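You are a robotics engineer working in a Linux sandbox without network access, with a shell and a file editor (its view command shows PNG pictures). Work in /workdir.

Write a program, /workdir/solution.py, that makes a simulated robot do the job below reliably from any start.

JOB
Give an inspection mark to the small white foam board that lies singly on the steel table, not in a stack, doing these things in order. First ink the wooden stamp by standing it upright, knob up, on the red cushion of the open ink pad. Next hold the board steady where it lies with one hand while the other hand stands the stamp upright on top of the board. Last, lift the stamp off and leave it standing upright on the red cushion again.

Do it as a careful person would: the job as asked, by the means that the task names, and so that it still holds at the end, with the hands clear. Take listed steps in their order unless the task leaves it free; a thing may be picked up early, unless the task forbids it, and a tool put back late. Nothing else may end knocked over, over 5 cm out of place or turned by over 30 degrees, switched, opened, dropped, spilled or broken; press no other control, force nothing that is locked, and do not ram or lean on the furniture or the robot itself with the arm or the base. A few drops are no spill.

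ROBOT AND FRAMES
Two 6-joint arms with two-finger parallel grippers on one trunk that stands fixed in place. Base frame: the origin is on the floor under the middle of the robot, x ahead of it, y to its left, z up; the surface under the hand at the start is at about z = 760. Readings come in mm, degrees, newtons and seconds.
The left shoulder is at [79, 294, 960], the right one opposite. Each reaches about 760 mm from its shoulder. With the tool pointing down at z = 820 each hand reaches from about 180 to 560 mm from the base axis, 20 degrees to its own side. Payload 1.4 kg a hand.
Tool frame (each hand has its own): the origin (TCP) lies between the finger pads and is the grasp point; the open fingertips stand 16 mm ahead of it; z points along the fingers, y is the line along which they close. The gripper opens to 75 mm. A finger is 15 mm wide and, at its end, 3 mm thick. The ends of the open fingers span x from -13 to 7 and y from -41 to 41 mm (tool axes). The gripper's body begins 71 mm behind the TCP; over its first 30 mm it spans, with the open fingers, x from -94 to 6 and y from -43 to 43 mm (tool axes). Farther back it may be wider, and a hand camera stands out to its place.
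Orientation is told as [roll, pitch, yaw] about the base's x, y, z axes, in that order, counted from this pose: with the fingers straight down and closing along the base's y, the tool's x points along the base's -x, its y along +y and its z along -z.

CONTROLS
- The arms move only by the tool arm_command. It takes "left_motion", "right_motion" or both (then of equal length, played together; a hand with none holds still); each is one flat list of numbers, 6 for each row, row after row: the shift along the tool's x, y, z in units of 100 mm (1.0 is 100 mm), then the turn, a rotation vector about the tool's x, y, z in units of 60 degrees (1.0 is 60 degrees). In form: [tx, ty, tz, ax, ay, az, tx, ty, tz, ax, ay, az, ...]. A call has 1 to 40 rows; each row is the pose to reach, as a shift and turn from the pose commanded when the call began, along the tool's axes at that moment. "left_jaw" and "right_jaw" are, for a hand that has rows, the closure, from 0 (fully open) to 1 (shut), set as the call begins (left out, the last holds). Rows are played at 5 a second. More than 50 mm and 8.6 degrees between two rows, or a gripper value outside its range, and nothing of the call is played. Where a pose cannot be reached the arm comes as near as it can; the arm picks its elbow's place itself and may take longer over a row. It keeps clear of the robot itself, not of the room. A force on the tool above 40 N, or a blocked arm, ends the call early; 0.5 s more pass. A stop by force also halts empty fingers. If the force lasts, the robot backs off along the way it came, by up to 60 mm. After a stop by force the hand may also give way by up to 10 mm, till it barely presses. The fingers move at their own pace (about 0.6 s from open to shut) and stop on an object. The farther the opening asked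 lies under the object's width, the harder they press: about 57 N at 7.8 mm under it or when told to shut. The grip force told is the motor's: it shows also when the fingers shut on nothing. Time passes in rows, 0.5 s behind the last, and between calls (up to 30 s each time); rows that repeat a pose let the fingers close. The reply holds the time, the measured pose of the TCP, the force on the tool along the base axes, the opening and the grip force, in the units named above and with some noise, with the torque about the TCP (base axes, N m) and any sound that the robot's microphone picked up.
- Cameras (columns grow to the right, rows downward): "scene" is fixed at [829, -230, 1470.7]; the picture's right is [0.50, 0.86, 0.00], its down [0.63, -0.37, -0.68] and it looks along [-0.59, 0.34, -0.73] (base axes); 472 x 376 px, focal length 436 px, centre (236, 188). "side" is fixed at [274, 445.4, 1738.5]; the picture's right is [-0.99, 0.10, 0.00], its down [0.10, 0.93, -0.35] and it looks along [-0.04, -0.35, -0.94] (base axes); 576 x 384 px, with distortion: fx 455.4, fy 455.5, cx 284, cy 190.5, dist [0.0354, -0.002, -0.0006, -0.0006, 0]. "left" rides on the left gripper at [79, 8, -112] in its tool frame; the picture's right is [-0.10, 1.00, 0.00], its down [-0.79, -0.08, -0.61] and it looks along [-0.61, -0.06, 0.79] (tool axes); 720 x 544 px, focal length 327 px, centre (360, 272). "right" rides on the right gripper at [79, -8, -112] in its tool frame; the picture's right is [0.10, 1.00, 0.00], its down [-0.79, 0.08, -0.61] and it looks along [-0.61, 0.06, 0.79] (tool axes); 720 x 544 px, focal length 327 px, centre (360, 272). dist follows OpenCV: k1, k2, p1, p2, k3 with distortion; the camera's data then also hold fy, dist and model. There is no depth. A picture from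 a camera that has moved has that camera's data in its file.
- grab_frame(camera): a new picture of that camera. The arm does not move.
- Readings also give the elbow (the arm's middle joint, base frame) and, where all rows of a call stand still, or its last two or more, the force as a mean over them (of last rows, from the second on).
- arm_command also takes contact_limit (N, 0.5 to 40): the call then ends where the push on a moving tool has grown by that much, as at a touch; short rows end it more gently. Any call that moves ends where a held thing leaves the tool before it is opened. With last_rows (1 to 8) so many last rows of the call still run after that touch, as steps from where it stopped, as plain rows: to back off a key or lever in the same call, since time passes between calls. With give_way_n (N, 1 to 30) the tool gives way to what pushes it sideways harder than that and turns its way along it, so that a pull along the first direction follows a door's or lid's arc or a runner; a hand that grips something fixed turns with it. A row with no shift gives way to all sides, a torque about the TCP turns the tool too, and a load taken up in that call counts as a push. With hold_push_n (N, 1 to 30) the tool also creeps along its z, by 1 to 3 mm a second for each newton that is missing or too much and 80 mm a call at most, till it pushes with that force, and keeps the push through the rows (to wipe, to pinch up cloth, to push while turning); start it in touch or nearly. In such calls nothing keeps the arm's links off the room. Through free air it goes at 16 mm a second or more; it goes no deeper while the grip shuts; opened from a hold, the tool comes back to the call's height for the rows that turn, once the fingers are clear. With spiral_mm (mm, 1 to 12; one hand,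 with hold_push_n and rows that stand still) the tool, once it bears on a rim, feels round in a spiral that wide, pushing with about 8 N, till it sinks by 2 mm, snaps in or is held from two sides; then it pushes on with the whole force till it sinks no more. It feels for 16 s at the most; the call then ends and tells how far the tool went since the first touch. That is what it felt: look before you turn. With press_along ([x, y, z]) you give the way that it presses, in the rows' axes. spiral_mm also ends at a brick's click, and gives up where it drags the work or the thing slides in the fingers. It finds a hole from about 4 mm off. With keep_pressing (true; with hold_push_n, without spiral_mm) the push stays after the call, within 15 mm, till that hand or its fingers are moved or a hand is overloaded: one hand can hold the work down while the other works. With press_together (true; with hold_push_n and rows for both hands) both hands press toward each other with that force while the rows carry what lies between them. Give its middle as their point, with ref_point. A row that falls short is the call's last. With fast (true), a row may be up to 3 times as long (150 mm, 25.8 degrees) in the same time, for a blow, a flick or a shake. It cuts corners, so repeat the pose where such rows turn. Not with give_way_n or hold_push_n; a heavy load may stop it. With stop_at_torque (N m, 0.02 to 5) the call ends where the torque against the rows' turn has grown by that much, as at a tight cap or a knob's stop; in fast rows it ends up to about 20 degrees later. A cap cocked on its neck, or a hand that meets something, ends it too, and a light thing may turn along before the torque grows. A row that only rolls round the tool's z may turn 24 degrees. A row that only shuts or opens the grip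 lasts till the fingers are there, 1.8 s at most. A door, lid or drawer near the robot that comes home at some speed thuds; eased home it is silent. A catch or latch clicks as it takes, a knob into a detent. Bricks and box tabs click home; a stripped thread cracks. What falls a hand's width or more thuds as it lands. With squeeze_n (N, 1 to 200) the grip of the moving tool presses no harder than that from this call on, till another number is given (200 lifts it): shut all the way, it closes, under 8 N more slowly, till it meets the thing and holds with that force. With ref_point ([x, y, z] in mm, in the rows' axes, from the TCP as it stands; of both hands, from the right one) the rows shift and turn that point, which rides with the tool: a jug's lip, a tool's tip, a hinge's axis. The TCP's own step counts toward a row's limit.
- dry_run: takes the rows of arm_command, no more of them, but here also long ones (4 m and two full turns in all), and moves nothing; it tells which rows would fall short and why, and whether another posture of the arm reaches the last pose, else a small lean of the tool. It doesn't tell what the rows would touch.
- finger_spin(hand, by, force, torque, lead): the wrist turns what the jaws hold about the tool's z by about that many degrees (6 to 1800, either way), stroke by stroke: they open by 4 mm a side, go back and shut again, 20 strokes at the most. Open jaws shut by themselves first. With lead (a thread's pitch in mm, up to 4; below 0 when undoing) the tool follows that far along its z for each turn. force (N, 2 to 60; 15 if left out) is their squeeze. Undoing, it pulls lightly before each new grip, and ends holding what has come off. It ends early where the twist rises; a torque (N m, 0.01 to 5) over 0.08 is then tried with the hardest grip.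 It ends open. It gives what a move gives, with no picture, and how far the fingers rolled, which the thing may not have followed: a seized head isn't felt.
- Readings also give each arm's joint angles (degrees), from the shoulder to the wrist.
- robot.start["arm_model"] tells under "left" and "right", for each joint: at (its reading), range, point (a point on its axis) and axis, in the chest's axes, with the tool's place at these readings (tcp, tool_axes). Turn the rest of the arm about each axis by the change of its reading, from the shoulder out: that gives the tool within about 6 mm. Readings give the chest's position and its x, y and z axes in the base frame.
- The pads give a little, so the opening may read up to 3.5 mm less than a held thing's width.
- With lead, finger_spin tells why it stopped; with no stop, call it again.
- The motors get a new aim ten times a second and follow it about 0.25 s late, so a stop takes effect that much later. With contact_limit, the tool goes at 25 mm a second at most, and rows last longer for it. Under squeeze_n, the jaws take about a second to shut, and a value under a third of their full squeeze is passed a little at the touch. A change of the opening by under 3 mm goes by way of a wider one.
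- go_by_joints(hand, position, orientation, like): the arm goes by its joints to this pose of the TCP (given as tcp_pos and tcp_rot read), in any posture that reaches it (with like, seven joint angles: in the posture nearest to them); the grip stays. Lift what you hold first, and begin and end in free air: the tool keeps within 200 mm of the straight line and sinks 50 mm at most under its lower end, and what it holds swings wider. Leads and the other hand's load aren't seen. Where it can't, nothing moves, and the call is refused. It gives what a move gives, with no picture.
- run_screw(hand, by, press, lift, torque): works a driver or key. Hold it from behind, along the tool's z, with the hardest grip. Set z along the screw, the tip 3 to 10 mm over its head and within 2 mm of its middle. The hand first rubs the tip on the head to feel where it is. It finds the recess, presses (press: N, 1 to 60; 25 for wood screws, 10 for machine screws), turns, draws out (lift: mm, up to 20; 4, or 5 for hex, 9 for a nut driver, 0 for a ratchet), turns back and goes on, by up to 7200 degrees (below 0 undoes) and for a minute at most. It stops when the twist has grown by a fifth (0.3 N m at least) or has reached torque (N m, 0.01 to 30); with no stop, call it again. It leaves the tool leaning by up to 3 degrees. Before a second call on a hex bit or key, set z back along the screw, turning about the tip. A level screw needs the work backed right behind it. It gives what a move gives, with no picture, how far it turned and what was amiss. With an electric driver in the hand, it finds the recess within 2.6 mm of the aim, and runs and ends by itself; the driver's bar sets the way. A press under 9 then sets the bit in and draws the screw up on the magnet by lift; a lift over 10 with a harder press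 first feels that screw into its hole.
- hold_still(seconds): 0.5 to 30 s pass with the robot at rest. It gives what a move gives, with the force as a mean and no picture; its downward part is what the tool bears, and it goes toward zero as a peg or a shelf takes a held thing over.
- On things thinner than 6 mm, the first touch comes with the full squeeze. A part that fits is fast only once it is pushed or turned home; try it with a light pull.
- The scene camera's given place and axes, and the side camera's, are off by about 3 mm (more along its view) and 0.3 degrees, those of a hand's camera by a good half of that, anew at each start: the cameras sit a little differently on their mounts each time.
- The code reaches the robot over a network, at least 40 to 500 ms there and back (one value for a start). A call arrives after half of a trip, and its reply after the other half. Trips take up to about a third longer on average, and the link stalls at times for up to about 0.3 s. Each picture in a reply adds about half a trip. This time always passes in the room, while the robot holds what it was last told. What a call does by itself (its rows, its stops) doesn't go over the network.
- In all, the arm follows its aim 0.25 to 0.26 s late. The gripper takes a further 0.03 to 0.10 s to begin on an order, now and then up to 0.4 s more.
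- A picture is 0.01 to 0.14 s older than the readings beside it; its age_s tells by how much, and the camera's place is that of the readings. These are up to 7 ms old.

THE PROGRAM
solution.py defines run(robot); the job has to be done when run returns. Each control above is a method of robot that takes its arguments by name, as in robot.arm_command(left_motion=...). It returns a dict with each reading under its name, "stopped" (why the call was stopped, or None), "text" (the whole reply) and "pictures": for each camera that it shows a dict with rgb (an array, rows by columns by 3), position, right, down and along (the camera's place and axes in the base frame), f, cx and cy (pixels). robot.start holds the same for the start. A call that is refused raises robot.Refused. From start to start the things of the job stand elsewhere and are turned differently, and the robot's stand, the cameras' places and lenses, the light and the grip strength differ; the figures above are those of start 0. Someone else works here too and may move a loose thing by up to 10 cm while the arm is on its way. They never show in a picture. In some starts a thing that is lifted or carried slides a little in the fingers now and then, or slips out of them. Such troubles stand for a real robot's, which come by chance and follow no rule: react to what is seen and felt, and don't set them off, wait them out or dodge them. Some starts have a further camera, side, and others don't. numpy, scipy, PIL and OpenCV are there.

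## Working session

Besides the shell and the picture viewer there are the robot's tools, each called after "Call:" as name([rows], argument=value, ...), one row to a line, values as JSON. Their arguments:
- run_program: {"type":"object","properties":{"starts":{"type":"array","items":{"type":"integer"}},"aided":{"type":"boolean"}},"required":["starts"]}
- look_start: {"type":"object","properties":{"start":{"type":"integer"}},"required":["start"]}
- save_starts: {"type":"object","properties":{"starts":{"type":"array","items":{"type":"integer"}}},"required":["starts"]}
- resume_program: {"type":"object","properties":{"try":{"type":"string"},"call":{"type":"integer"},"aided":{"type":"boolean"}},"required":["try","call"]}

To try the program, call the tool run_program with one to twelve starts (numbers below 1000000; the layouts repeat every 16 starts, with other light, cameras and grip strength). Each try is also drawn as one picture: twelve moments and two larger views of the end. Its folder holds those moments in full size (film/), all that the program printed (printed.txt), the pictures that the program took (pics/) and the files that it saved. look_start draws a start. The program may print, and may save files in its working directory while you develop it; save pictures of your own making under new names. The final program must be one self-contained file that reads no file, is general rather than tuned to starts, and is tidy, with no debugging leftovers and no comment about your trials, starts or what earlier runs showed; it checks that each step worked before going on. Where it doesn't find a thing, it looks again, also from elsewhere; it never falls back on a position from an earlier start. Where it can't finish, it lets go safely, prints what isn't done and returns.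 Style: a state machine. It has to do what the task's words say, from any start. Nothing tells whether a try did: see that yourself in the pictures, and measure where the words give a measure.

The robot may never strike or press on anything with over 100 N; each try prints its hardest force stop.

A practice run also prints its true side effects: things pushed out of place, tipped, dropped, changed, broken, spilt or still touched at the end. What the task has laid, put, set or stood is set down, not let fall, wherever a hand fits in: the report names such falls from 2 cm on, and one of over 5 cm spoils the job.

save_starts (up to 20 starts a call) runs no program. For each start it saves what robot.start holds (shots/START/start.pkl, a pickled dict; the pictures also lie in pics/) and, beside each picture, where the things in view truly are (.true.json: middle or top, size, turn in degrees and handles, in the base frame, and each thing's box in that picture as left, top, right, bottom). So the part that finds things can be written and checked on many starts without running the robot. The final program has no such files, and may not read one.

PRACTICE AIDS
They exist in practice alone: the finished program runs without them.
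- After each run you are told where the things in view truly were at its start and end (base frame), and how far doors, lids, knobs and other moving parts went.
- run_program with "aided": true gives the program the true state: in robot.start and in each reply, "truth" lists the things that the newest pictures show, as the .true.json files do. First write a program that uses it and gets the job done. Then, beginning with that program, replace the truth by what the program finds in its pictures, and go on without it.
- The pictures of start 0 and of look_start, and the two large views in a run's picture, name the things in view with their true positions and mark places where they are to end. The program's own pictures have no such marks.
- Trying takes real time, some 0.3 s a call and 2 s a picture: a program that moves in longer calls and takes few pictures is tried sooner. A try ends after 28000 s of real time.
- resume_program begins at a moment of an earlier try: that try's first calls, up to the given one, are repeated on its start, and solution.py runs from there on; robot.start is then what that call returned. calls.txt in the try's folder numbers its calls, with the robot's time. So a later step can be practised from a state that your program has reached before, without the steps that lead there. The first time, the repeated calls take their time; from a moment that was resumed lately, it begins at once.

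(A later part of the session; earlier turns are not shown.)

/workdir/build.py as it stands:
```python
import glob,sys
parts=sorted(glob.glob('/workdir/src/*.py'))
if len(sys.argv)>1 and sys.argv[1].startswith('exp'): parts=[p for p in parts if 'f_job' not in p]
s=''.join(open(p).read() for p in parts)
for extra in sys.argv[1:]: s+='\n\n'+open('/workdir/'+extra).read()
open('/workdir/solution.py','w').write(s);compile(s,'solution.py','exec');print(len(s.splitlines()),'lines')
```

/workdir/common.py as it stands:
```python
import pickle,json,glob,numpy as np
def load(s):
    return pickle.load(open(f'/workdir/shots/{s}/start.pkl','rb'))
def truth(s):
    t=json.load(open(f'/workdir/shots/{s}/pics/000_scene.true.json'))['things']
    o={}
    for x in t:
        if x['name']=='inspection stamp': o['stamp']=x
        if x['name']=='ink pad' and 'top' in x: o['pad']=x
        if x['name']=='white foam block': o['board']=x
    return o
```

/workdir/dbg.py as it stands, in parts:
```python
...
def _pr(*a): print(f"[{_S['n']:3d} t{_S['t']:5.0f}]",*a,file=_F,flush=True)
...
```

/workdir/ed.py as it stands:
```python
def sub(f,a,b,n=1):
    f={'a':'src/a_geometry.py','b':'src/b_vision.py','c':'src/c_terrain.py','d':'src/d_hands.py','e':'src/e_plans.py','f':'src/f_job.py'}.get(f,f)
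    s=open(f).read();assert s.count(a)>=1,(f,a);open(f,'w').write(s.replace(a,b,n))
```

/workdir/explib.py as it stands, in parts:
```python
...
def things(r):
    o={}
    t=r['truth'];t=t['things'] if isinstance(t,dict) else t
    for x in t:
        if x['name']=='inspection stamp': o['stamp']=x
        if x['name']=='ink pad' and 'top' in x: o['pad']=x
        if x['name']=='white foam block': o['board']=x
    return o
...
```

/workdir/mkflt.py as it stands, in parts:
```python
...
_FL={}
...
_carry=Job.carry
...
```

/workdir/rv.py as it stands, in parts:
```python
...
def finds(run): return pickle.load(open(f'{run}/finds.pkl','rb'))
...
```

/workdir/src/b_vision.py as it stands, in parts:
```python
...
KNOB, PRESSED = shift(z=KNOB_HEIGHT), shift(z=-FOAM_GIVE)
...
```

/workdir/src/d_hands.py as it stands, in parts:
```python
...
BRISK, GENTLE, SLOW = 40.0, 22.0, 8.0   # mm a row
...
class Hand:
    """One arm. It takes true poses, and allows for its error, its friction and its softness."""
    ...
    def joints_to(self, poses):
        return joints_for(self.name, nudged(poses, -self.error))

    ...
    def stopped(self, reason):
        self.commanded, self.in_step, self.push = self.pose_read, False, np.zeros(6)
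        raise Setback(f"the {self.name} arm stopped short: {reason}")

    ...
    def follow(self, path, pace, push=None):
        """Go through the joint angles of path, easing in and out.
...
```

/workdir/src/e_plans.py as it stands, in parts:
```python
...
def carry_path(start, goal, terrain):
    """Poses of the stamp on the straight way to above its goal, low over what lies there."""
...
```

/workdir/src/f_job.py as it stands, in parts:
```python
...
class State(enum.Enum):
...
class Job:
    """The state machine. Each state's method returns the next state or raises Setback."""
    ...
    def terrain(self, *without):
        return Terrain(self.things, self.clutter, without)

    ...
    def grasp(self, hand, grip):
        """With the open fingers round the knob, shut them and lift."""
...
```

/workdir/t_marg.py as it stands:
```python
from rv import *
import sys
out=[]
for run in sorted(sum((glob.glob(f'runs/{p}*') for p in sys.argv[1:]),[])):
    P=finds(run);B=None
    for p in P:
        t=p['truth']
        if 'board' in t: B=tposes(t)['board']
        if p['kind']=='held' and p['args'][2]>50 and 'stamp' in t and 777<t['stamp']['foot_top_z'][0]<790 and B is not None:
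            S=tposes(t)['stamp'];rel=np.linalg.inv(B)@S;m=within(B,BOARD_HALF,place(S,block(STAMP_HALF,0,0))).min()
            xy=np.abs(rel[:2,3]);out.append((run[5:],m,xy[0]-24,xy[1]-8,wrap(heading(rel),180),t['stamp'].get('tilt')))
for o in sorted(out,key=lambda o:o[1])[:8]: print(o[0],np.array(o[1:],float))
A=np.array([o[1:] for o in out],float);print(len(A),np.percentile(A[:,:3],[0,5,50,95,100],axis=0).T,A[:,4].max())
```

```bash
cd /workdir && python - <<'EOF'
from ed import sub
sub('f','''        pressed_top = PRESSED @ self.things["board"]
        goal''','''        error_at_pad = stamper.error.copy()
        pressed_top = PRESSED @ self.things["board"]
        goal''')
sub('f','''        self.grasp(stamper, self.marking.grip)
        return State.RETURN''','''        self.grasp(stamper, self.marking.grip)
        stamper.error = error_at_pad
        return State.RETURN''')
EOF
cat src/e_plans.py; python build.py dbg.py; cat mkflt.py; cat sm.py
```

```text
# ---------------------------------------------------------------- planning

EASY_TRANSFER = 7.0         # cost above which a stop on the table is considered
AWKWARD_TRANSFER = 27.0     # cost above which a stop leads nowhere

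Transfer = namedtuple("Transfer", "cost hand grip goal")
Marking = namedtuple("Marking", "cost stamper grip mark hold")


def knob_grips():
    """Poses of the tool on the knob, in the stamp's frame, and how much each is disliked."""
    on_upright = corners(range(0, 360, 10), (-40, -30, -15, 0, 10, 20, 30, 38, 45, 52), (8, -4))
    on_fallen = corners(range(0, 360, 90), np.r_[-130:-45:7, 46:131:7], (4, -4))
    azimuth, tilt, depth = np.vstack([on_upright, on_fallen]).T
    costs = np.minimum(((tilt - 24) / 22) ** 2, 5) + 4 * (depth < 0)
    return KNOB @ aim(azimuth, tilt) @ shift(4, 0, depth), costs


def block_grips():
    """Poses of the tool across a corner of the block, to move a fallen stamp, and their costs."""
    x, y, slant, roll = corners((-1, 1), (-1, 1), range(-75, 76, 15), (0, 180)).T
    turns = aim(np.degrees(np.arctan2(-y, -x)) + slant, 90) @ turn("z", 90 + roll)
    return shift(20 * x, 4 * y, 11) @ turns @ shift(*-FINGERTIP[0]), np.full(len(x), 9.0)


def board_marks():
    """Poses for the stamp near the middle of the board, in the board's frame, and their costs."""
    x, y, yaw = corners((-24, 0, 24), (-8, 8), range(0, 360, 90)).T
    return shift(x, y) @ turn("z", yaw), (x / 40) ** 2


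def board_holds():
    """Poses of the shut hand that presses near the board's edge, in its frame, and their costs."""
    spots = np.vstack([corners((-58, 58), (-33, 0, 33), (0,)), corners((-25, 25), (-35, 35), (0,))])
    azimuth, tilt, roll = corners(range(0, 360, 15), range(-40, 51, 10), (-70, 0, 70)).T
    turns = aim(azimuth, tilt) @ turn("z", roll)
    costs = (lean(turns @ FINGERS_DOWN) / 35) ** 2 + 12 * np.abs(turns[:, 2, 1])
    poses = shift(*spots.T)[:, None] @ turns @ shift(*-FINGERTIP[0])
    return poses.reshape(-1, 4, 4), np.tile(costs, len(spots))


GRIPS, GRIP_COSTS = map(np.concatenate, zip(knob_grips(), block_grips()))
MARKS, MARK_COSTS = board_marks()
HOLDS, HOLD_COSTS = board_holds()


def burden(hand, tools, terrain, opening=OPENING, touching=0):
    """How awkward the tool poses are; touching counts the balls of each finger that may touch."""
    joints = hand.joints_to(tools)
    costs = strain(joints)
    possible = np.isfinite(costs)
    centres, radii = hand.balls(joints[possible], opening)
    free = np.r_[:ARM_BALL_COUNT, ARM_BALL_COUNT + 2 * touching:len(radii)]
    room = terrain.room(centres[:, free], radii[free])
    costs[possible] += np.where(room > 0, ((16 - room).clip(0) / 10) ** 2, np.inf)
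    costs[possible] += hand.misgivings(joints[possible])
    return costs


def blindness(hand, tools, work):
    """The cost of the beam hiding the work (its x) from the hand's camera at the tool poses."""
    hidden = beam_shadow((tools @ hand.mount)[..., :3, 3]) - (work - 45)
    return np.minimum(hidden.clip(0) / 12, 4) ** 2


def access(hand, tools, terrain, **options):
    """The burden of going in to the tool poses."""
    costs = burden(hand, tools, terrain, **options)
    possible = np.isfinite(costs)
    tools, work = tools[possible], tools[possible][:, 0, 3]
    costs[possible] += (burden(hand, standoff(tools), terrain) / 4 + blindness(hand, tools, work)
                        + blindness(hand, standoff(tools), work))
    return costs


def usable_grips(hand, stamp, terrain):
    """The grips by which the hand can take or leave the stamp at that pose, and their costs."""
    costs = GRIP_COSTS + access(hand, stamp @ GRIPS, terrain)
    return GRIPS[np.isfinite(costs)], costs[np.isfinite(costs)]


def carry_path(start, goal, terrain):
    """Poses of the stamp on the straight way to above its goal, low over what lies there."""
    distance, angle = gap(start @ KNOB, goal @ KNOB)
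    count = 2 + int(distance / 15 + angle / 8)
    poses = line(start @ KNOB, goal @ KNOB, count) @ np.linalg.inv(KNOB)
    boxes = place(poses, STAMP_BOX)
    middles = boxes.mean(1)[:, :2]
    ground = (terrain.height(middles, 45) - 0.8 * cdist(middles, middles)).max(1)
    clearance = CLEARANCE + angle / 15      # the hand's error changes as it turns
    return shift(z=ground + clearance - boxes[..., 2].min(1)) @ poses


def can_carry(hand, grip, start, goal, terrain):
    return np.isfinite(burden(hand, carry_path(start, goal, terrain) @ grip, terrain)).all()


def cheapest(costs, count):
    """Indices of the least finite costs in an array, the least first."""
    order = np.argsort(costs, axis=None)[:min(count, np.isfinite(costs).sum())]
    return zip(*np.unravel_index(order, costs.shape))


def best_transfer(hands, stamp, goals, goal_costs, terrain):
    """The easiest way for one hand to take the stamp to one of the goals."""
    best = Transfer(np.inf, None, None, None)
    for hand in hands:
        grips, grip_costs = usable_grips(hand, stamp, terrain)
        costs = grip_costs + access(hand, goals[:, None] @ grips, terrain) + goal_costs[:, None]
        for goal, grip in cheapest(costs, 60):
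            if costs[goal, grip] >= best.cost:
                break
            if can_carry(hand, grips[grip], stamp, goals[goal], terrain):
                best = Transfer(costs[goal, grip], hand, grips[grip], goals[goal])
    return best


def free_spots(terrain, rest):
    """Poses for the stamp, resting that way, on bare parts of the table."""
    spots = corners(range(235, 480, 45), range(-225, 320, 45), (TABLE,))
    spots = spots[terrain.height(spots, 62) == TABLE]
    middle = place(rest, STAMP_BOX).mean(0)
    turns = turn("z", np.arange(0, 360, 30)) @ shift(-middle[0], -middle[1]) @ rest
    return (shift(*spots.T)[:, None] @ turns).reshape(-1, 4, 4)


def way_cost(start, goals):
    return np.linalg.norm(goals[:, :2, 3] - start[:2, 3], axis=1) / 200


def best_relay(hands, stamp, rest, targets, terrain):
    """The easiest Transfer to a bare spot from which the stamp can go on to one of the targets."""
    spots, balls = free_spots(terrain, rest), hand_balls(OPENING)
    spots = spots[way_cost(stamp, spots) > 0.15]
    above_table = (place(rest @ GRIPS, balls[:, :3])[..., 2] > balls[:, 3]).all(1)
    grips, onward = GRIPS[above_table], np.full(len(spots), np.inf)
    for hand in hands:
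        costs = access(hand, targets[:, None] @ grips, terrain).min(0, initial=np.inf)
        for grip, cost in zip(grips, costs + GRIP_COSTS[above_table]):
            if cost < AWKWARD_TRANSFER:
                onward = np.minimum(onward, cost + access(hand, spots @ grip, terrain))
    spots, onward = spots[onward < AWKWARD_TRANSFER], onward[onward < AWKWARD_TRANSFER]
    return best_transfer(hands, stamp, spots, onward + way_cost(stamp, spots), terrain)


def plan_transfer(hands, things, terrain):
    """The next Transfer toward the cushion, and whether it ends there."""
    stamp, cushion = things["stamp"], things["pad"] @ EITHER_WAY
    direct = best_transfer(hands, stamp, cushion, np.zeros(2), terrain)
    if direct.cost < EASY_TRANSFER:
        return direct, True
    relay = best_relay(hands, stamp, UPRIGHT, cushion, terrain)
    if direct.hand and direct.cost < relay.cost + 2:
        return direct, True
    if not relay.hand:
        upright_spots = free_spots(terrain, UPRIGHT)[::5]
        relay = best_relay(hands, stamp, rest_like(stamp), upright_spots, terrain)
    if not relay.hand:
        raise Setback("no hand can take the stamp where it lies")
    return relay, False


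def hand_part(hand, tools, opening):
    """The balls of forearm, wrist and hand at the tool poses."""
    centres, radii = hand.balls(hand.joints_to(tools), opening)
    return centres[..., UPPER_BALL_COUNT:, :], radii[UPPER_BALL_COUNT:]


def swept(hand, grip, stamp, mark, terrain):
    """Balls round the hand at the mark, and round the stamp's block and the hand on their way."""
    stamps = np.vstack([[PRESSED @ mark], carry_path(stamp, mark, terrain)[::-2]])
    tools = np.vstack([stamps @ grip, [standoff(stamp @ grip)]])
    blocks = place(stamps, corners((-14, 14), (0,), (11,))), np.full(2, 10.0)
    return hand_part(hand, tools[0], OPENING), blocks, hand_part(hand, tools[1:], OPENING)


def best_hold(holders, costs, obstacles, limit):
    """Index and cost of the best holding posture beside the obstacles, if under the limit."""
    among, room = np.flatnonzero(costs < limit), np.full(len(costs), np.inf)
    for (centres, radii), few in itertools.product(obstacles, (slice(0, None, 3), slice(None))):
        if not len(among):
            return None
        near = room_between((holders[0][among, few], holders[1][few]),
                            (centres[..., few, :], radii[few]))
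        room[among] = np.minimum(room[among], near)
        totals = costs + np.where(room > 22, ((48 - room).clip(0) / 8) ** 2, np.inf)
        among = among[totals[among] < limit]
    return min(zip(among, totals[among]), key=lambda pair: pair[1], default=None)


def plan_marking(hands, things, terrain, terrain_with_stamp):
    """Who stamps by which grip, and where on the board the stamp and the holding hand go."""
    stamp, board = things["stamp"], things["board"]
    best = Marking(30.0, None, None, None, None)
    for stamper in hands:
        grips, grip_costs = usable_grips(stamper, stamp, terrain)
        tools = board @ MARKS[:, None] @ grips
        costs = grip_costs + access(stamper, tools, terrain) + MARK_COSTS[:, None]
        hold_costs = HOLD_COSTS + access(stamper.other, board @ HOLDS, terrain_with_stamp,
                                         opening=0, touching=4)
        holds, hold_costs = HOLDS[np.isfinite(hold_costs)], hold_costs[np.isfinite(hold_costs)]
        holders, tried = hand_part(stamper.other, PRESSED @ board @ holds, 0), set()
        for mark, grip in cheapest(costs, 1500):
            limit, key = best.cost - costs[mark, grip] - 0.5, tuple(tools[mark, grip].round(1).flat)
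            if limit < 0 or key in tried:
                continue
            if not can_carry(stamper, grips[grip], stamp, board @ MARKS[mark], terrain):
                continue
            tried.add(key)
            obstacles = swept(stamper, grips[grip], stamp, board @ MARKS[mark], terrain)
            found = best_hold(holders, hold_costs, obstacles, limit)
            if found:
                best = Marking(costs[mark, grip] + found[1], stamper, grips[grip], MARKS[mark],
                               holds[found[0]])
    if best.stamper is None:
        raise Setback("the two hands find no room on the board")
    return best
1705 lines
import sys,json
from common import load
tab=[]
for a in sys.argv[1:]:
    s,f=a.split('=');d=load(int(s));tab.append((list(map(float,list(d['left_tcp_pos'])+list(d['right_tcp_pos']))),f.split(',')))
open('flt.py','w').write('_TAB='+repr(tab)+'''
_FL={}
_ji=Job.__init__
def _j(self,robot):
    _ji(self,robot);p=np.r_[robot.start['left_tcp_pos'],robot.start['right_tcp_pos']]
    d,f=min((np.linalg.norm(p-k),f) for k,f in _TAB);_FL['f']=f if d<3 else [];_FL['n']=0;_pr('FAULTS',_FL['f'])
    if 'noside' in _FL['f']: self.rig.fixed_cameras=['scene']
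    if 'blind' in _FL['f']: self.rig.fixed_cameras=[]
Job.__init__=_j
_carry=Job.carry
def _k(self,hand,goal):
    _FL['n']+=1
    for f in _FL['f']:
        if f.startswith('drop%d'%_FL['n']):
            _,share,axis,ang=f.split(':');path=carry_path(hand.stamp,goal,self.terrain());path=path[:max(1,int(len(path)*float(share)))]
            hand.follow(hand.joints_to(path@hand.grip),GENTLE)
            for a,yw in [(sg*float(ang),yw) for yw in (0,30,-30,60,-60) for sg in (1,-1)] if float(ang) else ():
                T=shift(z=-6 if abs(a)>50 else 4)@hand.stamp@KNOB@turn('z',yw)@turn(axis,a)@np.linalg.inv(KNOB)@hand.grip
                if np.isfinite(burden(hand,line(hand.pose,T),self.terrain())).all(): hand.glide(T);break
            else: _pr('no tilt')
            hand.set_opening(70);hand.follow(hand.joints-np.linspace(1,9,9)[:,None]*np.eye(6)[1],GENTLE);hand.set_opening(0);_pr('INJECTED DROP');hand.stopped('injected')
    return _carry(self,hand,goal)
Job.carry=_k
''')
import sys,glob,re,numpy as np
pat=re.compile(sys.argv[2]) if len(sys.argv)>2 else re.compile('SETBACK|STOPPED|SOUND|TEXT')
for r in sorted(glob.glob(f'runs/{sys.argv[1]}*')):
    L=open(r+'/dbg.txt').read().splitlines();print('##',r,' '.join(l.split('== ')[1] for l in L if '== ' in l))
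    R=np.array([[int(x) for x in l.split()[-3::2]] for l in L if '  room ' in l]+[[99,99]]);print('   room',R.min(0))
    for l in L:
        if pat.search(l): print(re.sub(' +',' ',l).replace('[ ','[')[:230])
```

```bash
cd /workdir && python - <<'EOF'
s=open('mkflt.py').read()
s=s.replace('''    return _carry(self,hand,goal)
Job.carry=_k
''','''        if f.startswith('halt%d'%_FL['n']):
            path=carry_path(hand.stamp,goal,self.terrain());path=path[:max(1,int(len(path)*float(f.split(':')[1])))]
            hand.follow(hand.joints_to(path@hand.grip),GENTLE);_pr('INJECTED HALT');hand.stopped('injected')
    return _carry(self,hand,goal)
Job.carry=_k
_td=Hand.touch_down
def _t(self,pose):
    _FL['m']=_FL.get('m',0)+1;_td(self,pose)
    if 'down%d'%_FL['m'] in _FL['f']: _pr('INJECTED HALT');self.stopped('injected')
Hand.touch_down=_t
''')
open('mkflt.py','w').write(s)
EOF
python mkflt.py 39=halt1:0.5 40=halt2:0.9 41=halt3:0.4 42=down2 && python build.py dbg.py flt.py
```

```text
1738 lines
```

Call:
run_program(starts=[35,36,39,40,41,42], aided=true)

```text
start 35: the program ran to its end; ended at 152 s after 79 calls; force stops 0; side effects: none; picture: runs/029_start35/film.png
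truly, at the start (base frame, mm): inspection stamp middle [332.0, 33.0, 798.0], turned 33.0 degrees; ink pad top [289.0, 178.0, 774.0], turned -1.0 degrees; white foam block middle [555.0, -12.0, 777.0], turned -15.0 degrees; ink pad middle [290.0, 214.0, 768.0], turned -1.0 degrees; count key middle [489.0, -208.0, 797.0], slid to -0.0 (shut 0.0, open 5.0); zero key middle [489.0, -247.0, 797.0], slid to -0.0 (shut 0.0, open 5.0); tally counter middle [505.0, -225.0, 783.0], turned -90.0 degrees; second hooked bottom flap middle [530.0, 456.0, 773.0], turned to 2.5 degrees (shut 90.0, open 0.0); second hooked bottom flap middle [543.0, 458.0, 789.0], turned to 3.7 degrees (shut 90.0, open 0.0); second hooked bottom flap middle [541.0, 460.0, 786.0], turned to 3.5 degrees (shut 90.0, open 0.0); second hooked bottom flap middle [532.0, 458.0, 770.0], turned to 2.2 degrees (shut 90.0, open 0.0); second hooked bottom flap middle [540.0, 462.0, 783.0], turned to 2.7 degrees (shut 90.0, open 0.0); second hooked bottom flap middle [539.0, 463.0, 779.0], turned to 2.5 degrees (shut 90.0, open 0.0); second hooked bottom flap middle [559.0, 457.0, 791.0], turned to 2.5 degrees (shut 90.0, open 0.0); second hooked bottom flap middle [534.0, 460.0, 767.0], turned to 2.0 degrees (shut 90.0, open 0.0); second hooked bottom flap middle [538.0, 465.0, 776.0], turned to 2.3 degrees (shut 90.0, open 0.0)
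truly, at the end (base frame, mm): inspection stamp middle [293.0, 179.0, 812.0], turned -1.0 degrees; ink pad top [294.0, 176.0, 774.0], turned -1.0 degrees; white foam block middle [554.0, -12.0, 777.0], turned -15.0 degrees; check scale tare button middle [496.0, -461.0, 779.0], slid to -0.0 (shut 0.0, open 2.0); zero key middle [489.0, -247.0, 797.0], slid to -0.0 (shut 0.0, open 5.0); ink pad middle [295.0, 212.0, 768.0], turned -1.0 degrees; count key middle [489.0, -208.0, 797.0], slid to -0.0 (shut 0.0, open 5.0); second hooked bottom flap middle [530.0, 456.0, 773.0], turned to 2.5 degrees (shut 90.0, open 0.0); second hooked bottom flap middle [543.0, 458.0, 789.0], turned to 3.7 degrees (shut 90.0, open 0.0); bottom tongue flap middle [539.0, 480.0, 791.0], turned to -3.5 degrees (shut 90.0, open 0.0); second hooked bottom flap middle [541.0, 460.0, 786.0], turned to 3.5 degrees (shut 90.0, open 0.0); bottom tongue flap middle [537.0, 481.0, 788.0], turned to -3.8 degrees (shut 90.0, open 0.0); bottom tongue flap middle [528.0, 478.0, 775.0], turned to -2.6 degrees (shut 90.0, open 0.0); bottom tongue flap middle [536.0, 483.0, 785.0], turned to -3.2 degrees (shut 90.0, open 0.0); bottom tongue flap middle [535.0, 485.0, 781.0], turned to -2.5 degrees (shut 90.0, open 0.0); bottom tongue flap middle [534.0, 486.0, 778.0], turned to -2.3 degrees (shut 90.0, open 0.0)
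truly, parts that move: count key slides from 0 (shut) to 5 (open) mm: -0 at the start, -0 to -0 on the way, -0 at the end; zero key slides from 0 (shut) to 5 (open) mm: -0 at the start, -0 to -0 on the way, -0 at the end; second hooked bottom flap turns from 90 (shut) to 0 (open) degrees: 2.5 at the start, 2.5 to 2.5 on the way, 2.5 at the end; second hooked bottom flap turns from 90 (shut) to 0 (open) degrees: 3.7 at the start, 3.7 to 3.7 on the way, 3.7 at the end; second hooked bottom flap turns from 90 (shut) to 0 (open) degrees: 3.5 at the start, 3.5 to 3.5 on the way, 3.5 at the end; second hooked bottom flap turns from 90 (shut) to 0 (open) degrees: 2.2 at the start, 2.2 to 2.2 on the way, 2.2 at the end; second hooked bottom flap turns from 90 (shut) to 0 (open) degrees: 2.7 at the start, 2.7 to 2.7 on the way, 2.7 at the end; second hooked bottom flap turns from 90 (shut) to 0 (open) degrees: 2.5 at the start, 2.5 to 2.5 on the way, 2.5 at the end
The board is marked, and the stamp stands on its cushion.

start 36: the program ran to its end; ended at 150 s after 83 calls; force stops 0; side effects: none; picture: runs/029_start36/film.png
truly, at the start (base frame, mm): inspection stamp middle [399.0, -188.0, 798.0], turned -61.0 degrees; ink pad top [406.0, 181.0, 774.0], turned 99.0 degrees; white foam block middle [601.0, 16.0, 777.0], turned 56.0 degrees; ink pad middle [370.0, 175.0, 768.0], turned 99.0 degrees; count key middle [489.0, -258.0, 797.0], slid to -0.0 (shut 0.0, open 5.0); zero key middle [489.0, -297.0, 797.0], slid to -0.0 (shut 0.0, open 5.0); tally counter middle [505.0, -275.0, 783.0], turned -90.0 degrees; second hooked bottom flap middle [530.0, 406.0, 773.0], turned to 2.5 degrees (shut 90.0, open 0.0); second hooked bottom flap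 middle [543.0, 408.0, 789.0], turned to 3.7 degrees (shut 90.0, open 0.0); second hooked bottom flap middle [541.0, 410.0, 786.0], turned to 3.5 degrees (shut 90.0, open 0.0); second hooked bottom flap middle [532.0, 408.0, 770.0], turned to 2.2 degrees (shut 90.0, open 0.0); second hooked bottom flap middle [540.0, 412.0, 783.0], turned to 2.7 degrees (shut 90.0, open 0.0); second hooked bottom flap middle [539.0, 413.0, 779.0], turned to 2.5 degrees (shut 90.0, open 0.0); second hooked bottom flap middle [559.0, 407.0, 791.0], turned to 2.5 degrees (shut 90.0, open 0.0); second hooked bottom flap middle [534.0, 410.0, 767.0], turned to 2.0 degrees (shut 90.0, open 0.0); second hooked bottom flap middle [538.0, 415.0, 776.0], turned to 2.3 degrees (shut 90.0, open 0.0)
truly, at the end (base frame, mm): inspection stamp middle [415.0, 175.0, 812.0], turned -80.0 degrees; ink pad top [421.0, 175.0, 774.0], turned 102.0 degrees; white foam block middle [601.0, 16.0, 777.0], turned 56.0 degrees; zero key middle [489.0, -297.0, 797.0], slid to -0.0 (shut 0.0, open 5.0); count key middle [489.0, -258.0, 797.0], slid to -0.0 (shut 0.0, open 5.0); bottom tongue flap middle [539.0, 430.0, 791.0], turned to -3.5 degrees (shut 90.0, open 0.0); bottom tongue flap middle [528.0, 428.0, 775.0], turned to -2.6 degrees (shut 90.0, open 0.0); second hooked bottom flap middle [530.0, 406.0, 773.0], turned to 2.5 degrees (shut 90.0, open 0.0); second hooked bottom flap middle [543.0, 408.0, 789.0], turned to 3.7 degrees (shut 90.0, open 0.0); check scale tare button middle [496.0, -511.0, 779.0], slid to -0.0 (shut 0.0, open 2.0); bottom tongue flap middle [552.0, 428.0, 794.0], turned to -3.7 degrees (shut 90.0, open 0.0); tally counter middle [505.0, -275.0, 783.0], turned -90.0 degrees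; second hooked bottom flap middle [559.0, 407.0, 791.0], turned to 2.5 degrees (shut 90.0, open 0.0); bottom tongue flap middle [565.0, 424.0, 800.0], turned to -3.5 degrees (shut 90.0, open 0.0); bottom tongue flap middle [562.0, 431.0, 797.0], turned to -3.7 degrees (shut 90.0, open 0.0); ink pad middle [386.0, 167.0, 768.0], turned 102.0 degrees
truly, parts that move: count key slides from 0 (shut) to 5 (open) mm: -0 at the start, -0 to -0 on the way, -0 at the end; zero key slides from 0 (shut) to 5 (open) mm: -0 at the start, -0 to -0 on the way, -0 at the end; second hooked bottom flap turns from 90 (shut) to 0 (open) degrees: 2.5 at the start, 2.5 to 2.5 on the way, 2.5 at the end; second hooked bottom flap turns from 90 (shut) to 0 (open) degrees: 3.7 at the start, 3.7 to 3.7 on the way, 3.7 at the end; second hooked bottom flap turns from 90 (shut) to 0 (open) degrees: 3.5 at the start, 3.5 to 3.5 on the way, 3.5 at the end; second hooked bottom flap turns from 90 (shut) to 0 (open) degrees: 2.2 at the start, 2.2 to 2.2 on the way, 2.2 at the end; second hooked bottom flap turns from 90 (shut) to 0 (open) degrees: 2.7 at the start, 2.7 to 2.7 on the way, 2.7 at the end; second hooked bottom flap turns from 90 (shut) to 0 (open) degrees: 2.5 at the start, 2.5 to 2.5 on the way, 2.5 at the end
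The board is marked, and the stamp stands on its cushion.

start 39: the program ran to its end; ended at 237 s after 100 calls; force stops 0; side effects: none; picture: runs/029_start39/film.png
truly, at the start (base frame, mm): inspection stamp middle [251.0, -32.0, 798.0], turned -93.0 degrees; ink pad top [381.0, 232.0, 774.0], turned -11.0 degrees; white foam block middle [368.0, 63.0, 777.0], turned -75.0 degrees; ink pad middle [388.0, 268.0, 768.0], turned -11.0 degrees; count key middle [439.0, -258.0, 797.0], slid to -0.0 (shut 0.0, open 5.0); zero key middle [439.0, -297.0, 797.0], slid to -0.0 (shut 0.0, open 5.0); tally counter middle [455.0, -275.0, 783.0], turned -90.0 degrees; second hooked bottom flap middle [493.0, 408.0, 789.0], turned to 3.7 degrees (shut 90.0, open 0.0); second hooked bottom flap middle [480.0, 406.0, 773.0], turned to 2.5 degrees (shut 90.0, open 0.0); second hooked bottom flap middle [491.0, 410.0, 786.0], turned to 3.5 degrees (shut 90.0, open 0.0); second hooked bottom flap middle [490.0, 412.0, 783.0], turned to 2.7 degrees (shut 90.0, open 0.0); second hooked bottom flap middle [482.0, 408.0, 770.0], turned to 2.2 degrees (shut 90.0, open 0.0); second hooked bottom flap middle [489.0, 413.0, 779.0], turned to 2.5 degrees (shut 90.0, open 0.0); second hooked bottom flap middle [509.0, 407.0, 791.0], turned to 2.5 degrees (shut 90.0, open 0.0); second hooked bottom flap middle [488.0, 415.0, 776.0], turned to 2.3 degrees (shut 90.0, open 0.0); second hooked bottom flap middle [484.0, 410.0, 767.0], turned to 2.0 degrees (shut 90.0, open 0.0)
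truly, at the end (base frame, mm): inspection stamp middle [382.0, 232.0, 812.0], turned 170.0 degrees; ink pad top [381.0, 233.0, 774.0], turned -11.0 degrees; white foam block middle [368.0, 63.0, 777.0], turned -74.0 degrees; zero key middle [439.0, -297.0, 797.0], slid to -0.0 (shut 0.0, open 5.0); count key middle [439.0, -258.0, 797.0], slid to -0.0 (shut 0.0, open 5.0); ink pad middle [388.0, 268.0, 768.0], turned -11.0 degrees; bottom tongue flap middle [489.0, 430.0, 791.0], turned to -3.5 degrees (shut 90.0, open 0.0); second hooked bottom flap middle [493.0, 408.0, 789.0], turned to 3.7 degrees (shut 90.0, open 0.0); second hooked bottom flap middle [491.0, 410.0, 786.0], turned to 3.5 degrees (shut 90.0, open 0.0); bottom tongue flap middle [478.0, 428.0, 775.0], turned to -2.6 degrees (shut 90.0, open 0.0); second hooked bottom flap middle [480.0, 406.0, 773.0], turned to 2.5 degrees (shut 90.0, open 0.0); second hooked bottom flap middle [490.0, 412.0, 783.0], turned to 2.7 degrees (shut 90.0, open 0.0); second hooked bottom flap middle [489.0, 413.0, 779.0], turned to 2.5 degrees (shut 90.0, open 0.0); check scale tare button middle [446.0, -511.0, 779.0], slid to -0.0 (shut 0.0, open 2.0); bottom tongue flap middle [502.0, 428.0, 794.0], turned to -3.7 degrees (shut 90.0, open 0.0); second hooked bottom flap middle [482.0, 408.0, 770.0], turned to 2.2 degrees (shut 90.0, open 0.0)
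truly, parts that move: count key slides from 0 (shut) to 5 (open) mm: -0 at the start, -0 to -0 on the way, -0 at the end; zero key slides from 0 (shut) to 5 (open) mm: -0 at the start, -0 to -0 on the way, -0 at the end; second hooked bottom flap turns from 90 (shut) to 0 (open) degrees: 3.7 at the start, 3.7 to 3.7 on the way, 3.7 at the end; second hooked bottom flap turns from 90 (shut) to 0 (open) degrees: 2.5 at the start, 2.5 to 2.5 on the way, 2.5 at the end; second hooked bottom flap turns from 90 (shut) to 0 (open) degrees: 3.5 at the start, 3.5 to 3.5 on the way, 3.5 at the end; second hooked bottom flap turns from 90 (shut) to 0 (open) degrees: 2.7 at the start, 2.7 to 2.7 on the way, 2.7 at the end; second hooked bottom flap turns from 90 (shut) to 0 (open) degrees: 2.2 at the start, 2.2 to 2.2 on the way, 2.2 at the end; second hooked bottom flap turns from 90 (shut) to 0 (open) degrees: 2.5 at the start, 2.5 to 2.5 on the way, 2.5 at the end
Could not ink the stamp on the cushion: the left arm stopped short: injected.
The board is marked, and the stamp stands on its cushion.

start 40: the program ran to its end; ended at 268 s after 120 calls; force stops 0; side effects: none; picture: runs/029_start40/film.png
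truly, at the start (base frame, mm): inspection stamp middle [339.0, -83.0, 798.0], turned -145.0 degrees; ink pad top [348.0, 233.0, 774.0], turned 155.0 degrees; white foam block middle [449.0, 26.0, 777.0], turned 171.0 degrees; ink pad middle [333.0, 200.0, 768.0], turned 155.0 degrees; count key middle [489.0, -258.0, 797.0], slid to -0.0 (shut 0.0, open 5.0); zero key middle [489.0, -297.0, 797.0], slid to -0.0 (shut 0.0, open 5.0); tally counter middle [505.0, -275.0, 783.0], turned -90.0 degrees; second hooked bottom flap middle [530.0, 406.0, 773.0], turned to 2.5 degrees (shut 90.0, open 0.0); second hooked bottom flap middle [543.0, 408.0, 789.0], turned to 3.7 degrees (shut 90.0, open 0.0); second hooked bottom flap middle [541.0, 410.0, 786.0], turned to 3.5 degrees (shut 90.0, open 0.0); second hooked bottom flap middle [532.0, 408.0, 770.0], turned to 2.2 degrees (shut 90.0, open 0.0); second hooked bottom flap middle [540.0, 412.0, 783.0], turned to 2.7 degrees (shut 90.0, open 0.0); second hooked bottom flap middle [539.0, 413.0, 779.0], turned to 2.5 degrees (shut 90.0, open 0.0); second hooked bottom flap middle [559.0, 407.0, 791.0], turned to 2.5 degrees (shut 90.0, open 0.0); second hooked bottom flap middle [538.0, 415.0, 776.0], turned to 2.3 degrees (shut 90.0, open 0.0); second hooked bottom flap middle [534.0, 410.0, 767.0], turned to 2.0 degrees (shut 90.0, open 0.0)
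truly, at the end (base frame, mm): inspection stamp middle [354.0, 232.0, 812.0], turned 158.0 degrees; ink pad top [354.0, 231.0, 774.0], turned 155.0 degrees; white foam block middle [502.0, 12.0, 777.0], turned 171.0 degrees; ink pad middle [339.0, 199.0, 768.0], turned 155.0 degrees; zero key middle [489.0, -297.0, 797.0], slid to -0.0 (shut 0.0, open 5.0); count key middle [489.0, -258.0, 797.0], slid to -0.0 (shut 0.0, open 5.0); bottom tongue flap middle [539.0, 430.0, 791.0], turned to -3.5 degrees (shut 90.0, open 0.0); bottom tongue flap middle [537.0, 431.0, 788.0], turned to -3.8 degrees (shut 90.0, open 0.0); check scale tare button middle [496.0, -511.0, 779.0], slid to -0.0 (shut 0.0, open 2.0); bottom tongue flap middle [528.0, 428.0, 775.0], turned to -2.6 degrees (shut 90.0, open 0.0); bottom tongue flap middle [536.0, 433.0, 785.0], turned to -3.2 degrees (shut 90.0, open 0.0); second hooked bottom flap middle [530.0, 406.0, 773.0], turned to 2.5 degrees (shut 90.0, open 0.0); second hooked bottom flap middle [543.0, 408.0, 789.0], turned to 3.7 degrees (shut 90.0, open 0.0); second hooked bottom flap middle [541.0, 410.0, 786.0], turned to 3.5 degrees (shut 90.0, open 0.0); bottom tongue flap middle [535.0, 435.0, 781.0], turned to -2.5 degrees (shut 90.0, open 0.0); second hooked bottom flap middle [540.0, 412.0, 783.0], turned to 2.7 degrees (shut 90.0, open 0.0)
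truly, parts that move: count key slides from 0 (shut) to 5 (open) mm: -0 at the start, -0 to -0 on the way, -0 at the end; zero key slides from 0 (shut) to 5 (open) mm: -0 at the start, -0 to -0 on the way, -0 at the end; second hooked bottom flap turns from 90 (shut) to 0 (open) degrees: 2.5 at the start, 2.5 to 2.5 on the way, 2.5 at the end; second hooked bottom flap turns from 90 (shut) to 0 (open) degrees: 3.7 at the start, 3.7 to 3.7 on the way, 3.7 at the end; second hooked bottom flap turns from 90 (shut) to 0 (open) degrees: 3.5 at the start, 3.5 to 3.5 on the way, 3.5 at the end; second hooked bottom flap turns from 90 (shut) to 0 (open) degrees: 2.2 at the start, 2.2 to 2.2 on the way, 2.2 at the end; second hooked bottom flap turns from 90 (shut) to 0 (open) degrees: 2.7 at the start, 2.7 to 2.7 on the way, 2.7 at the end; second hooked bottom flap turns from 90 (shut) to 0 (open) degrees: 2.5 at the start, 2.5 to 2.5 on the way, 2.5 at the end
Could not stand the stamp on the held board: the left arm stopped short: injected.
The board is marked, and the stamp stands on its cushion.

start 41: the program ran to its end; ended at 174 s after 85 calls; force stops 0; side effects: none; picture: runs/029_start41/film.png
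truly, at the start (base frame, mm): inspection stamp middle [269.0, -109.0, 798.0], turned -159.0 degrees; ink pad top [321.0, 32.0, 774.0], turned 26.0 degrees; white foam block middle [536.0, -35.0, 777.0], turned 147.0 degrees; ink pad middle [305.0, 65.0, 768.0], turned 26.0 degrees; count key middle [489.0, -308.0, 797.0], slid to -0.0 (shut 0.0, open 5.0); zero key middle [489.0, -347.0, 797.0], slid to -0.0 (shut 0.0, open 5.0); second hooked bottom flap middle [530.0, 356.0, 773.0], turned to 2.5 degrees (shut 90.0, open 0.0); tally counter middle [505.0, -325.0, 783.0], turned -90.0 degrees; second hooked bottom flap middle [543.0, 358.0, 789.0], turned to 3.7 degrees (shut 90.0, open 0.0); second hooked bottom flap middle [541.0, 360.0, 786.0], turned to 3.5 degrees (shut 90.0, open 0.0); second hooked bottom flap middle [532.0, 358.0, 770.0], turned to 2.2 degrees (shut 90.0, open 0.0); second hooked bottom flap middle [540.0, 362.0, 783.0], turned to 2.7 degrees (shut 90.0, open 0.0); second hooked bottom flap middle [539.0, 363.0, 779.0], turned to 2.5 degrees (shut 90.0, open 0.0); second hooked bottom flap middle [538.0, 365.0, 776.0], turned to 2.3 degrees (shut 90.0, open 0.0); second hooked bottom flap middle [559.0, 357.0, 791.0], turned to 2.5 degrees (shut 90.0, open 0.0); second hooked bottom flap middle [536.0, 362.0, 764.0], turned to 1.2 degrees (shut 90.0, open 0.0)
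truly, at the end (base frame, mm): inspection stamp middle [319.0, 31.0, 812.0], turned -154.0 degrees; ink pad top [321.0, 32.0, 774.0], turned 26.0 degrees; white foam block middle [495.0, -78.0, 777.0], turned 146.0 degrees; zero key middle [489.0, -347.0, 797.0], slid to -0.0 (shut 0.0, open 5.0); count key middle [489.0, -308.0, 797.0], slid to -0.0 (shut 0.0, open 5.0); tally counter middle [505.0, -325.0, 783.0], turned -90.0 degrees; bottom tongue flap middle [539.0, 380.0, 791.0], turned to -3.5 degrees (shut 90.0, open 0.0); bottom tongue flap middle [537.0, 381.0, 788.0], turned to -3.8 degrees (shut 90.0, open 0.0); bottom tongue flap middle [536.0, 383.0, 785.0], turned to -3.2 degrees (shut 90.0, open 0.0); bottom tongue flap middle [528.0, 378.0, 775.0], turned to -2.6 degrees (shut 90.0, open 0.0); bottom tongue flap middle [534.0, 386.0, 778.0], turned to -2.3 degrees (shut 90.0, open 0.0); second hooked bottom flap middle [530.0, 356.0, 773.0], turned to 2.5 degrees (shut 90.0, open 0.0); second hooked bottom flap middle [543.0, 358.0, 789.0], turned to 3.7 degrees (shut 90.0, open 0.0); bottom tongue flap middle [552.0, 378.0, 794.0], turned to -3.7 degrees (shut 90.0, open 0.0); bottom tongue flap middle [562.0, 381.0, 797.0], turned to -3.7 degrees (shut 90.0, open 0.0); bottom tongue flap middle [565.0, 374.0, 800.0], turned to -3.5 degrees (shut 90.0, open 0.0)
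truly, parts that move: count key slides from 0 (shut) to 5 (open) mm: -0 at the start, -0 to -0 on the way, -0 at the end; zero key slides from 0 (shut) to 5 (open) mm: -0 at the start, -0 to -0 on the way, -0 at the end; second hooked bottom flap turns from 90 (shut) to 0 (open) degrees: 2.5 at the start, 2.5 to 2.5 on the way, 2.5 at the end; second hooked bottom flap turns from 90 (shut) to 0 (open) degrees: 3.7 at the start, 3.7 to 3.7 on the way, 3.7 at the end; second hooked bottom flap turns from 90 (shut) to 0 (open) degrees: 3.5 at the start, 3.5 to 3.5 on the way, 3.5 at the end; second hooked bottom flap turns from 90 (shut) to 0 (open) degrees: 2.2 at the start, 2.2 to 2.2 on the way, 2.2 at the end; second hooked bottom flap turns from 90 (shut) to 0 (open) degrees: 2.7 at the start, 2.7 to 2.7 on the way, 2.7 at the end; second hooked bottom flap turns from 90 (shut) to 0 (open) degrees: 2.5 at the start, 2.5 to 2.5 on the way, 2.5 at the end
Could not leave the stamp on the cushion: the left arm stopped short: injected.
The board is marked, and the stamp stands on its cushion.

start 42: the program ran to its end; ended at 315 s after 139 calls; force stops 0; side effects: none; picture: runs/029_start42/film.png
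truly, at the start (base frame, mm): inspection stamp middle [314.0, -274.0, 798.0], turned 112.0 degrees; ink pad top [380.0, 50.0, 774.0], turned 56.0 degrees; white foam block middle [571.0, 50.0, 777.0], turned -167.0 degrees; ink pad middle [350.0, 71.0, 768.0], turned 56.0 degrees; count key middle [489.0, -258.0, 797.0], slid to -0.0 (shut 0.0, open 5.0); zero key middle [489.0, -297.0, 797.0], slid to -0.0 (shut 0.0, open 5.0); tally counter middle [505.0, -275.0, 783.0], turned -90.0 degrees; second hooked bottom flap middle [530.0, 406.0, 773.0], turned to 2.5 degrees (shut 90.0, open 0.0); second hooked bottom flap middle [543.0, 408.0, 789.0], turned to 3.7 degrees (shut 90.0, open 0.0); second hooked bottom flap middle [541.0, 410.0, 786.0], turned to 3.5 degrees (shut 90.0, open 0.0); second hooked bottom flap middle [532.0, 408.0, 770.0], turned to 2.2 degrees (shut 90.0, open 0.0); second hooked bottom flap middle [540.0, 412.0, 783.0], turned to 2.7 degrees (shut 90.0, open 0.0); second hooked bottom flap middle [539.0, 413.0, 779.0], turned to 2.5 degrees (shut 90.0, open 0.0); second hooked bottom flap middle [534.0, 410.0, 767.0], turned to 2.0 degrees (shut 90.0, open 0.0); second hooked bottom flap middle [559.0, 407.0, 791.0], turned to 2.5 degrees (shut 90.0, open 0.0); second hooked bottom flap middle [538.0, 415.0, 776.0], turned to 2.3 degrees (shut 90.0, open 0.0)
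truly, at the end (base frame, mm): inspection stamp middle [376.0, 50.0, 812.0], turned -124.0 degrees; ink pad top [380.0, 51.0, 774.0], turned 56.0 degrees; white foam block middle [573.0, 51.0, 777.0], turned -167.0 degrees; zero key middle [489.0, -297.0, 797.0], slid to -0.0 (shut 0.0, open 5.0); count key middle [489.0, -258.0, 797.0], slid to -0.0 (shut 0.0, open 5.0); check scale tare button middle [496.0, -511.0, 779.0], slid to -0.0 (shut 0.0, open 2.0); bottom tongue flap middle [528.0, 428.0, 775.0], turned to -2.6 degrees (shut 90.0, open 0.0); second hooked bottom flap middle [530.0, 406.0, 773.0], turned to 2.5 degrees (shut 90.0, open 0.0); second hooked bottom flap middle [543.0, 408.0, 789.0], turned to 3.7 degrees (shut 90.0, open 0.0); second hooked bottom flap middle [541.0, 410.0, 786.0], turned to 3.5 degrees (shut 90.0, open 0.0); tally counter middle [505.0, -275.0, 783.0], turned -90.0 degrees; second hooked bottom flap middle [559.0, 407.0, 791.0], turned to 2.5 degrees (shut 90.0, open 0.0); bottom tongue flap middle [565.0, 424.0, 800.0], turned to -3.5 degrees (shut 90.0, open 0.0); second hooked bottom flap middle [573.0, 403.0, 798.0], turned to 3.6 degrees (shut 90.0, open 0.0); second hooked bottom flap middle [570.0, 411.0, 795.0], turned to 3.2 degrees (shut 90.0, open 0.0); gold label sticker middle [495.0, -595.0, 760.0], turned -90.0 degrees
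truly, parts that move: count key slides from 0 (shut) to 5 (open) mm: -0 at the start, -0 to -0 on the way, -0 at the end; zero key slides from 0 (shut) to 5 (open) mm: -0 at the start, -0 to -0 on the way, -0 at the end; second hooked bottom flap turns from 90 (shut) to 0 (open) degrees: 2.5 at the start, 2.5 to 2.5 on the way, 2.5 at the end; second hooked bottom flap turns from 90 (shut) to 0 (open) degrees: 3.7 at the start, 3.7 to 3.7 on the way, 3.7 at the end; second hooked bottom flap turns from 90 (shut) to 0 (open) degrees: 3.5 at the start, 3.5 to 3.5 on the way, 3.5 at the end; second hooked bottom flap turns from 90 (shut) to 0 (open) degrees: 2.2 at the start, 2.2 to 2.2 on the way, 2.2 at the end; second hooked bottom flap turns from 90 (shut) to 0 (open) degrees: 2.7 at the start, 2.7 to 2.7 on the way, 2.7 at the end; second hooked bottom flap turns from 90 (shut) to 0 (open) degrees: 2.5 at the start, 2.5 to 2.5 on the way, 2.5 at the end
Could not stand the stamp on the held board: the right arm stopped short: injected.
The board is marked, and the stamp stands on its cushion.
```

```bash
cd /workdir && python sm.py 029 && python t_marg.py 029 && python - <<'EOF'
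from rv import *
for run in sorted(glob.glob('runs/029*')+glob.glob('runs/028*')+glob.glob('runs/025*')):
    P=finds(run);last=None;o=[]
    for p in P:
        t=p['truth'].get('pad')
        if t:
            xy=np.array(t['top'][:2])
            if last is not None and np.linalg.norm(xy-last[1])>2.5: o.append(f"{last[0]}->{p['tag'][0]} {xy-last[1]}")
            last=(p['tag'][0],xy)
    print(run,o)
EOF
```

```text
## runs/029_start35 survey fetch ink hold mark put_back survey
   room [ 9 20]
## runs/029_start36 survey fetch ink hold mark put_back survey
   room [36 40]
## runs/029_start39 survey fetch ink recover survey fetch ink hold mark put_back survey
   room [31 35]
[17 t 38] !! SETBACK ink the left arm stopped short: injected
## runs/029_start40 survey fetch ink hold hold mark recover survey hold mark put_back survey
   room [35 41]
[53 t 124] !! SETBACK mark the left arm stopped short: injected
## runs/029_start41 survey fetch fetch ink hold hold mark put_back recover survey
   room [17 24]
[69 t 143] !! SETBACK put_back the left arm stopped short: injected
## runs/029_start42 survey fetch ink hold mark recover survey fetch ink hold mark put_back survey
   room [10 16]
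[54 t 122] !! SETBACK mark the right arm stopped short: injected
029_start40 [16.1  1.4 -0.9 89.0  0.0]
029_start41 [16.7  1.8 -1.5 89.0  0.0]
029_start39 [ 18.0   1.5  -2.8 -89.0   0.0]
029_start42 [ 21.5   2.0   2.4   0.0   0.0]
029_start35 [ 21.8   1.7   2.7   0.0   0.0]
029_start36 [24.0 -0.5 -1.8  0.0  0.0]
6 [[16.1 16.3 19.7 23.4 24.0]
 [-0.5  0.0  1.6  1.9  2.0]
 [-2.8 -2.5 -1.2  2.6  2.7]] 0.0
runs/025_start25 ['78->81 [ 2.0  3.0]', '123->128 [ 1.0 -3.0]']
runs/025_start26 []
runs/025_start27 []
runs/025_start28 ['69->73 [ 6.0  1.0]']
runs/025_start29 ['64->68 [ 4.0 -3.0]']
runs/025_start30 ['63->68 [ 3.0 -3.0]']
runs/025_start31 ['64->68 [ 4.0  0.0]']
runs/025_start32 ['64->68 [ 4.0  3.0]']
runs/028_start25 []
runs/028_start27 []
runs/028_start35 ['72->76 [ 4.0 -2.0]']
runs/028_start36 []
runs/028_start37 []
runs/028_start38 []
runs/029_start35 ['64->69 [ 4.0 -2.0]']
runs/029_start36 ['63->67 [ 7.0 -3.0]', '69->73 [ 6.0 -2.0]']
runs/029_start39 []
runs/029_start40 ['106->110 [ 5.0 -2.0]']
runs/029_start41 []
runs/029_start42 []
```

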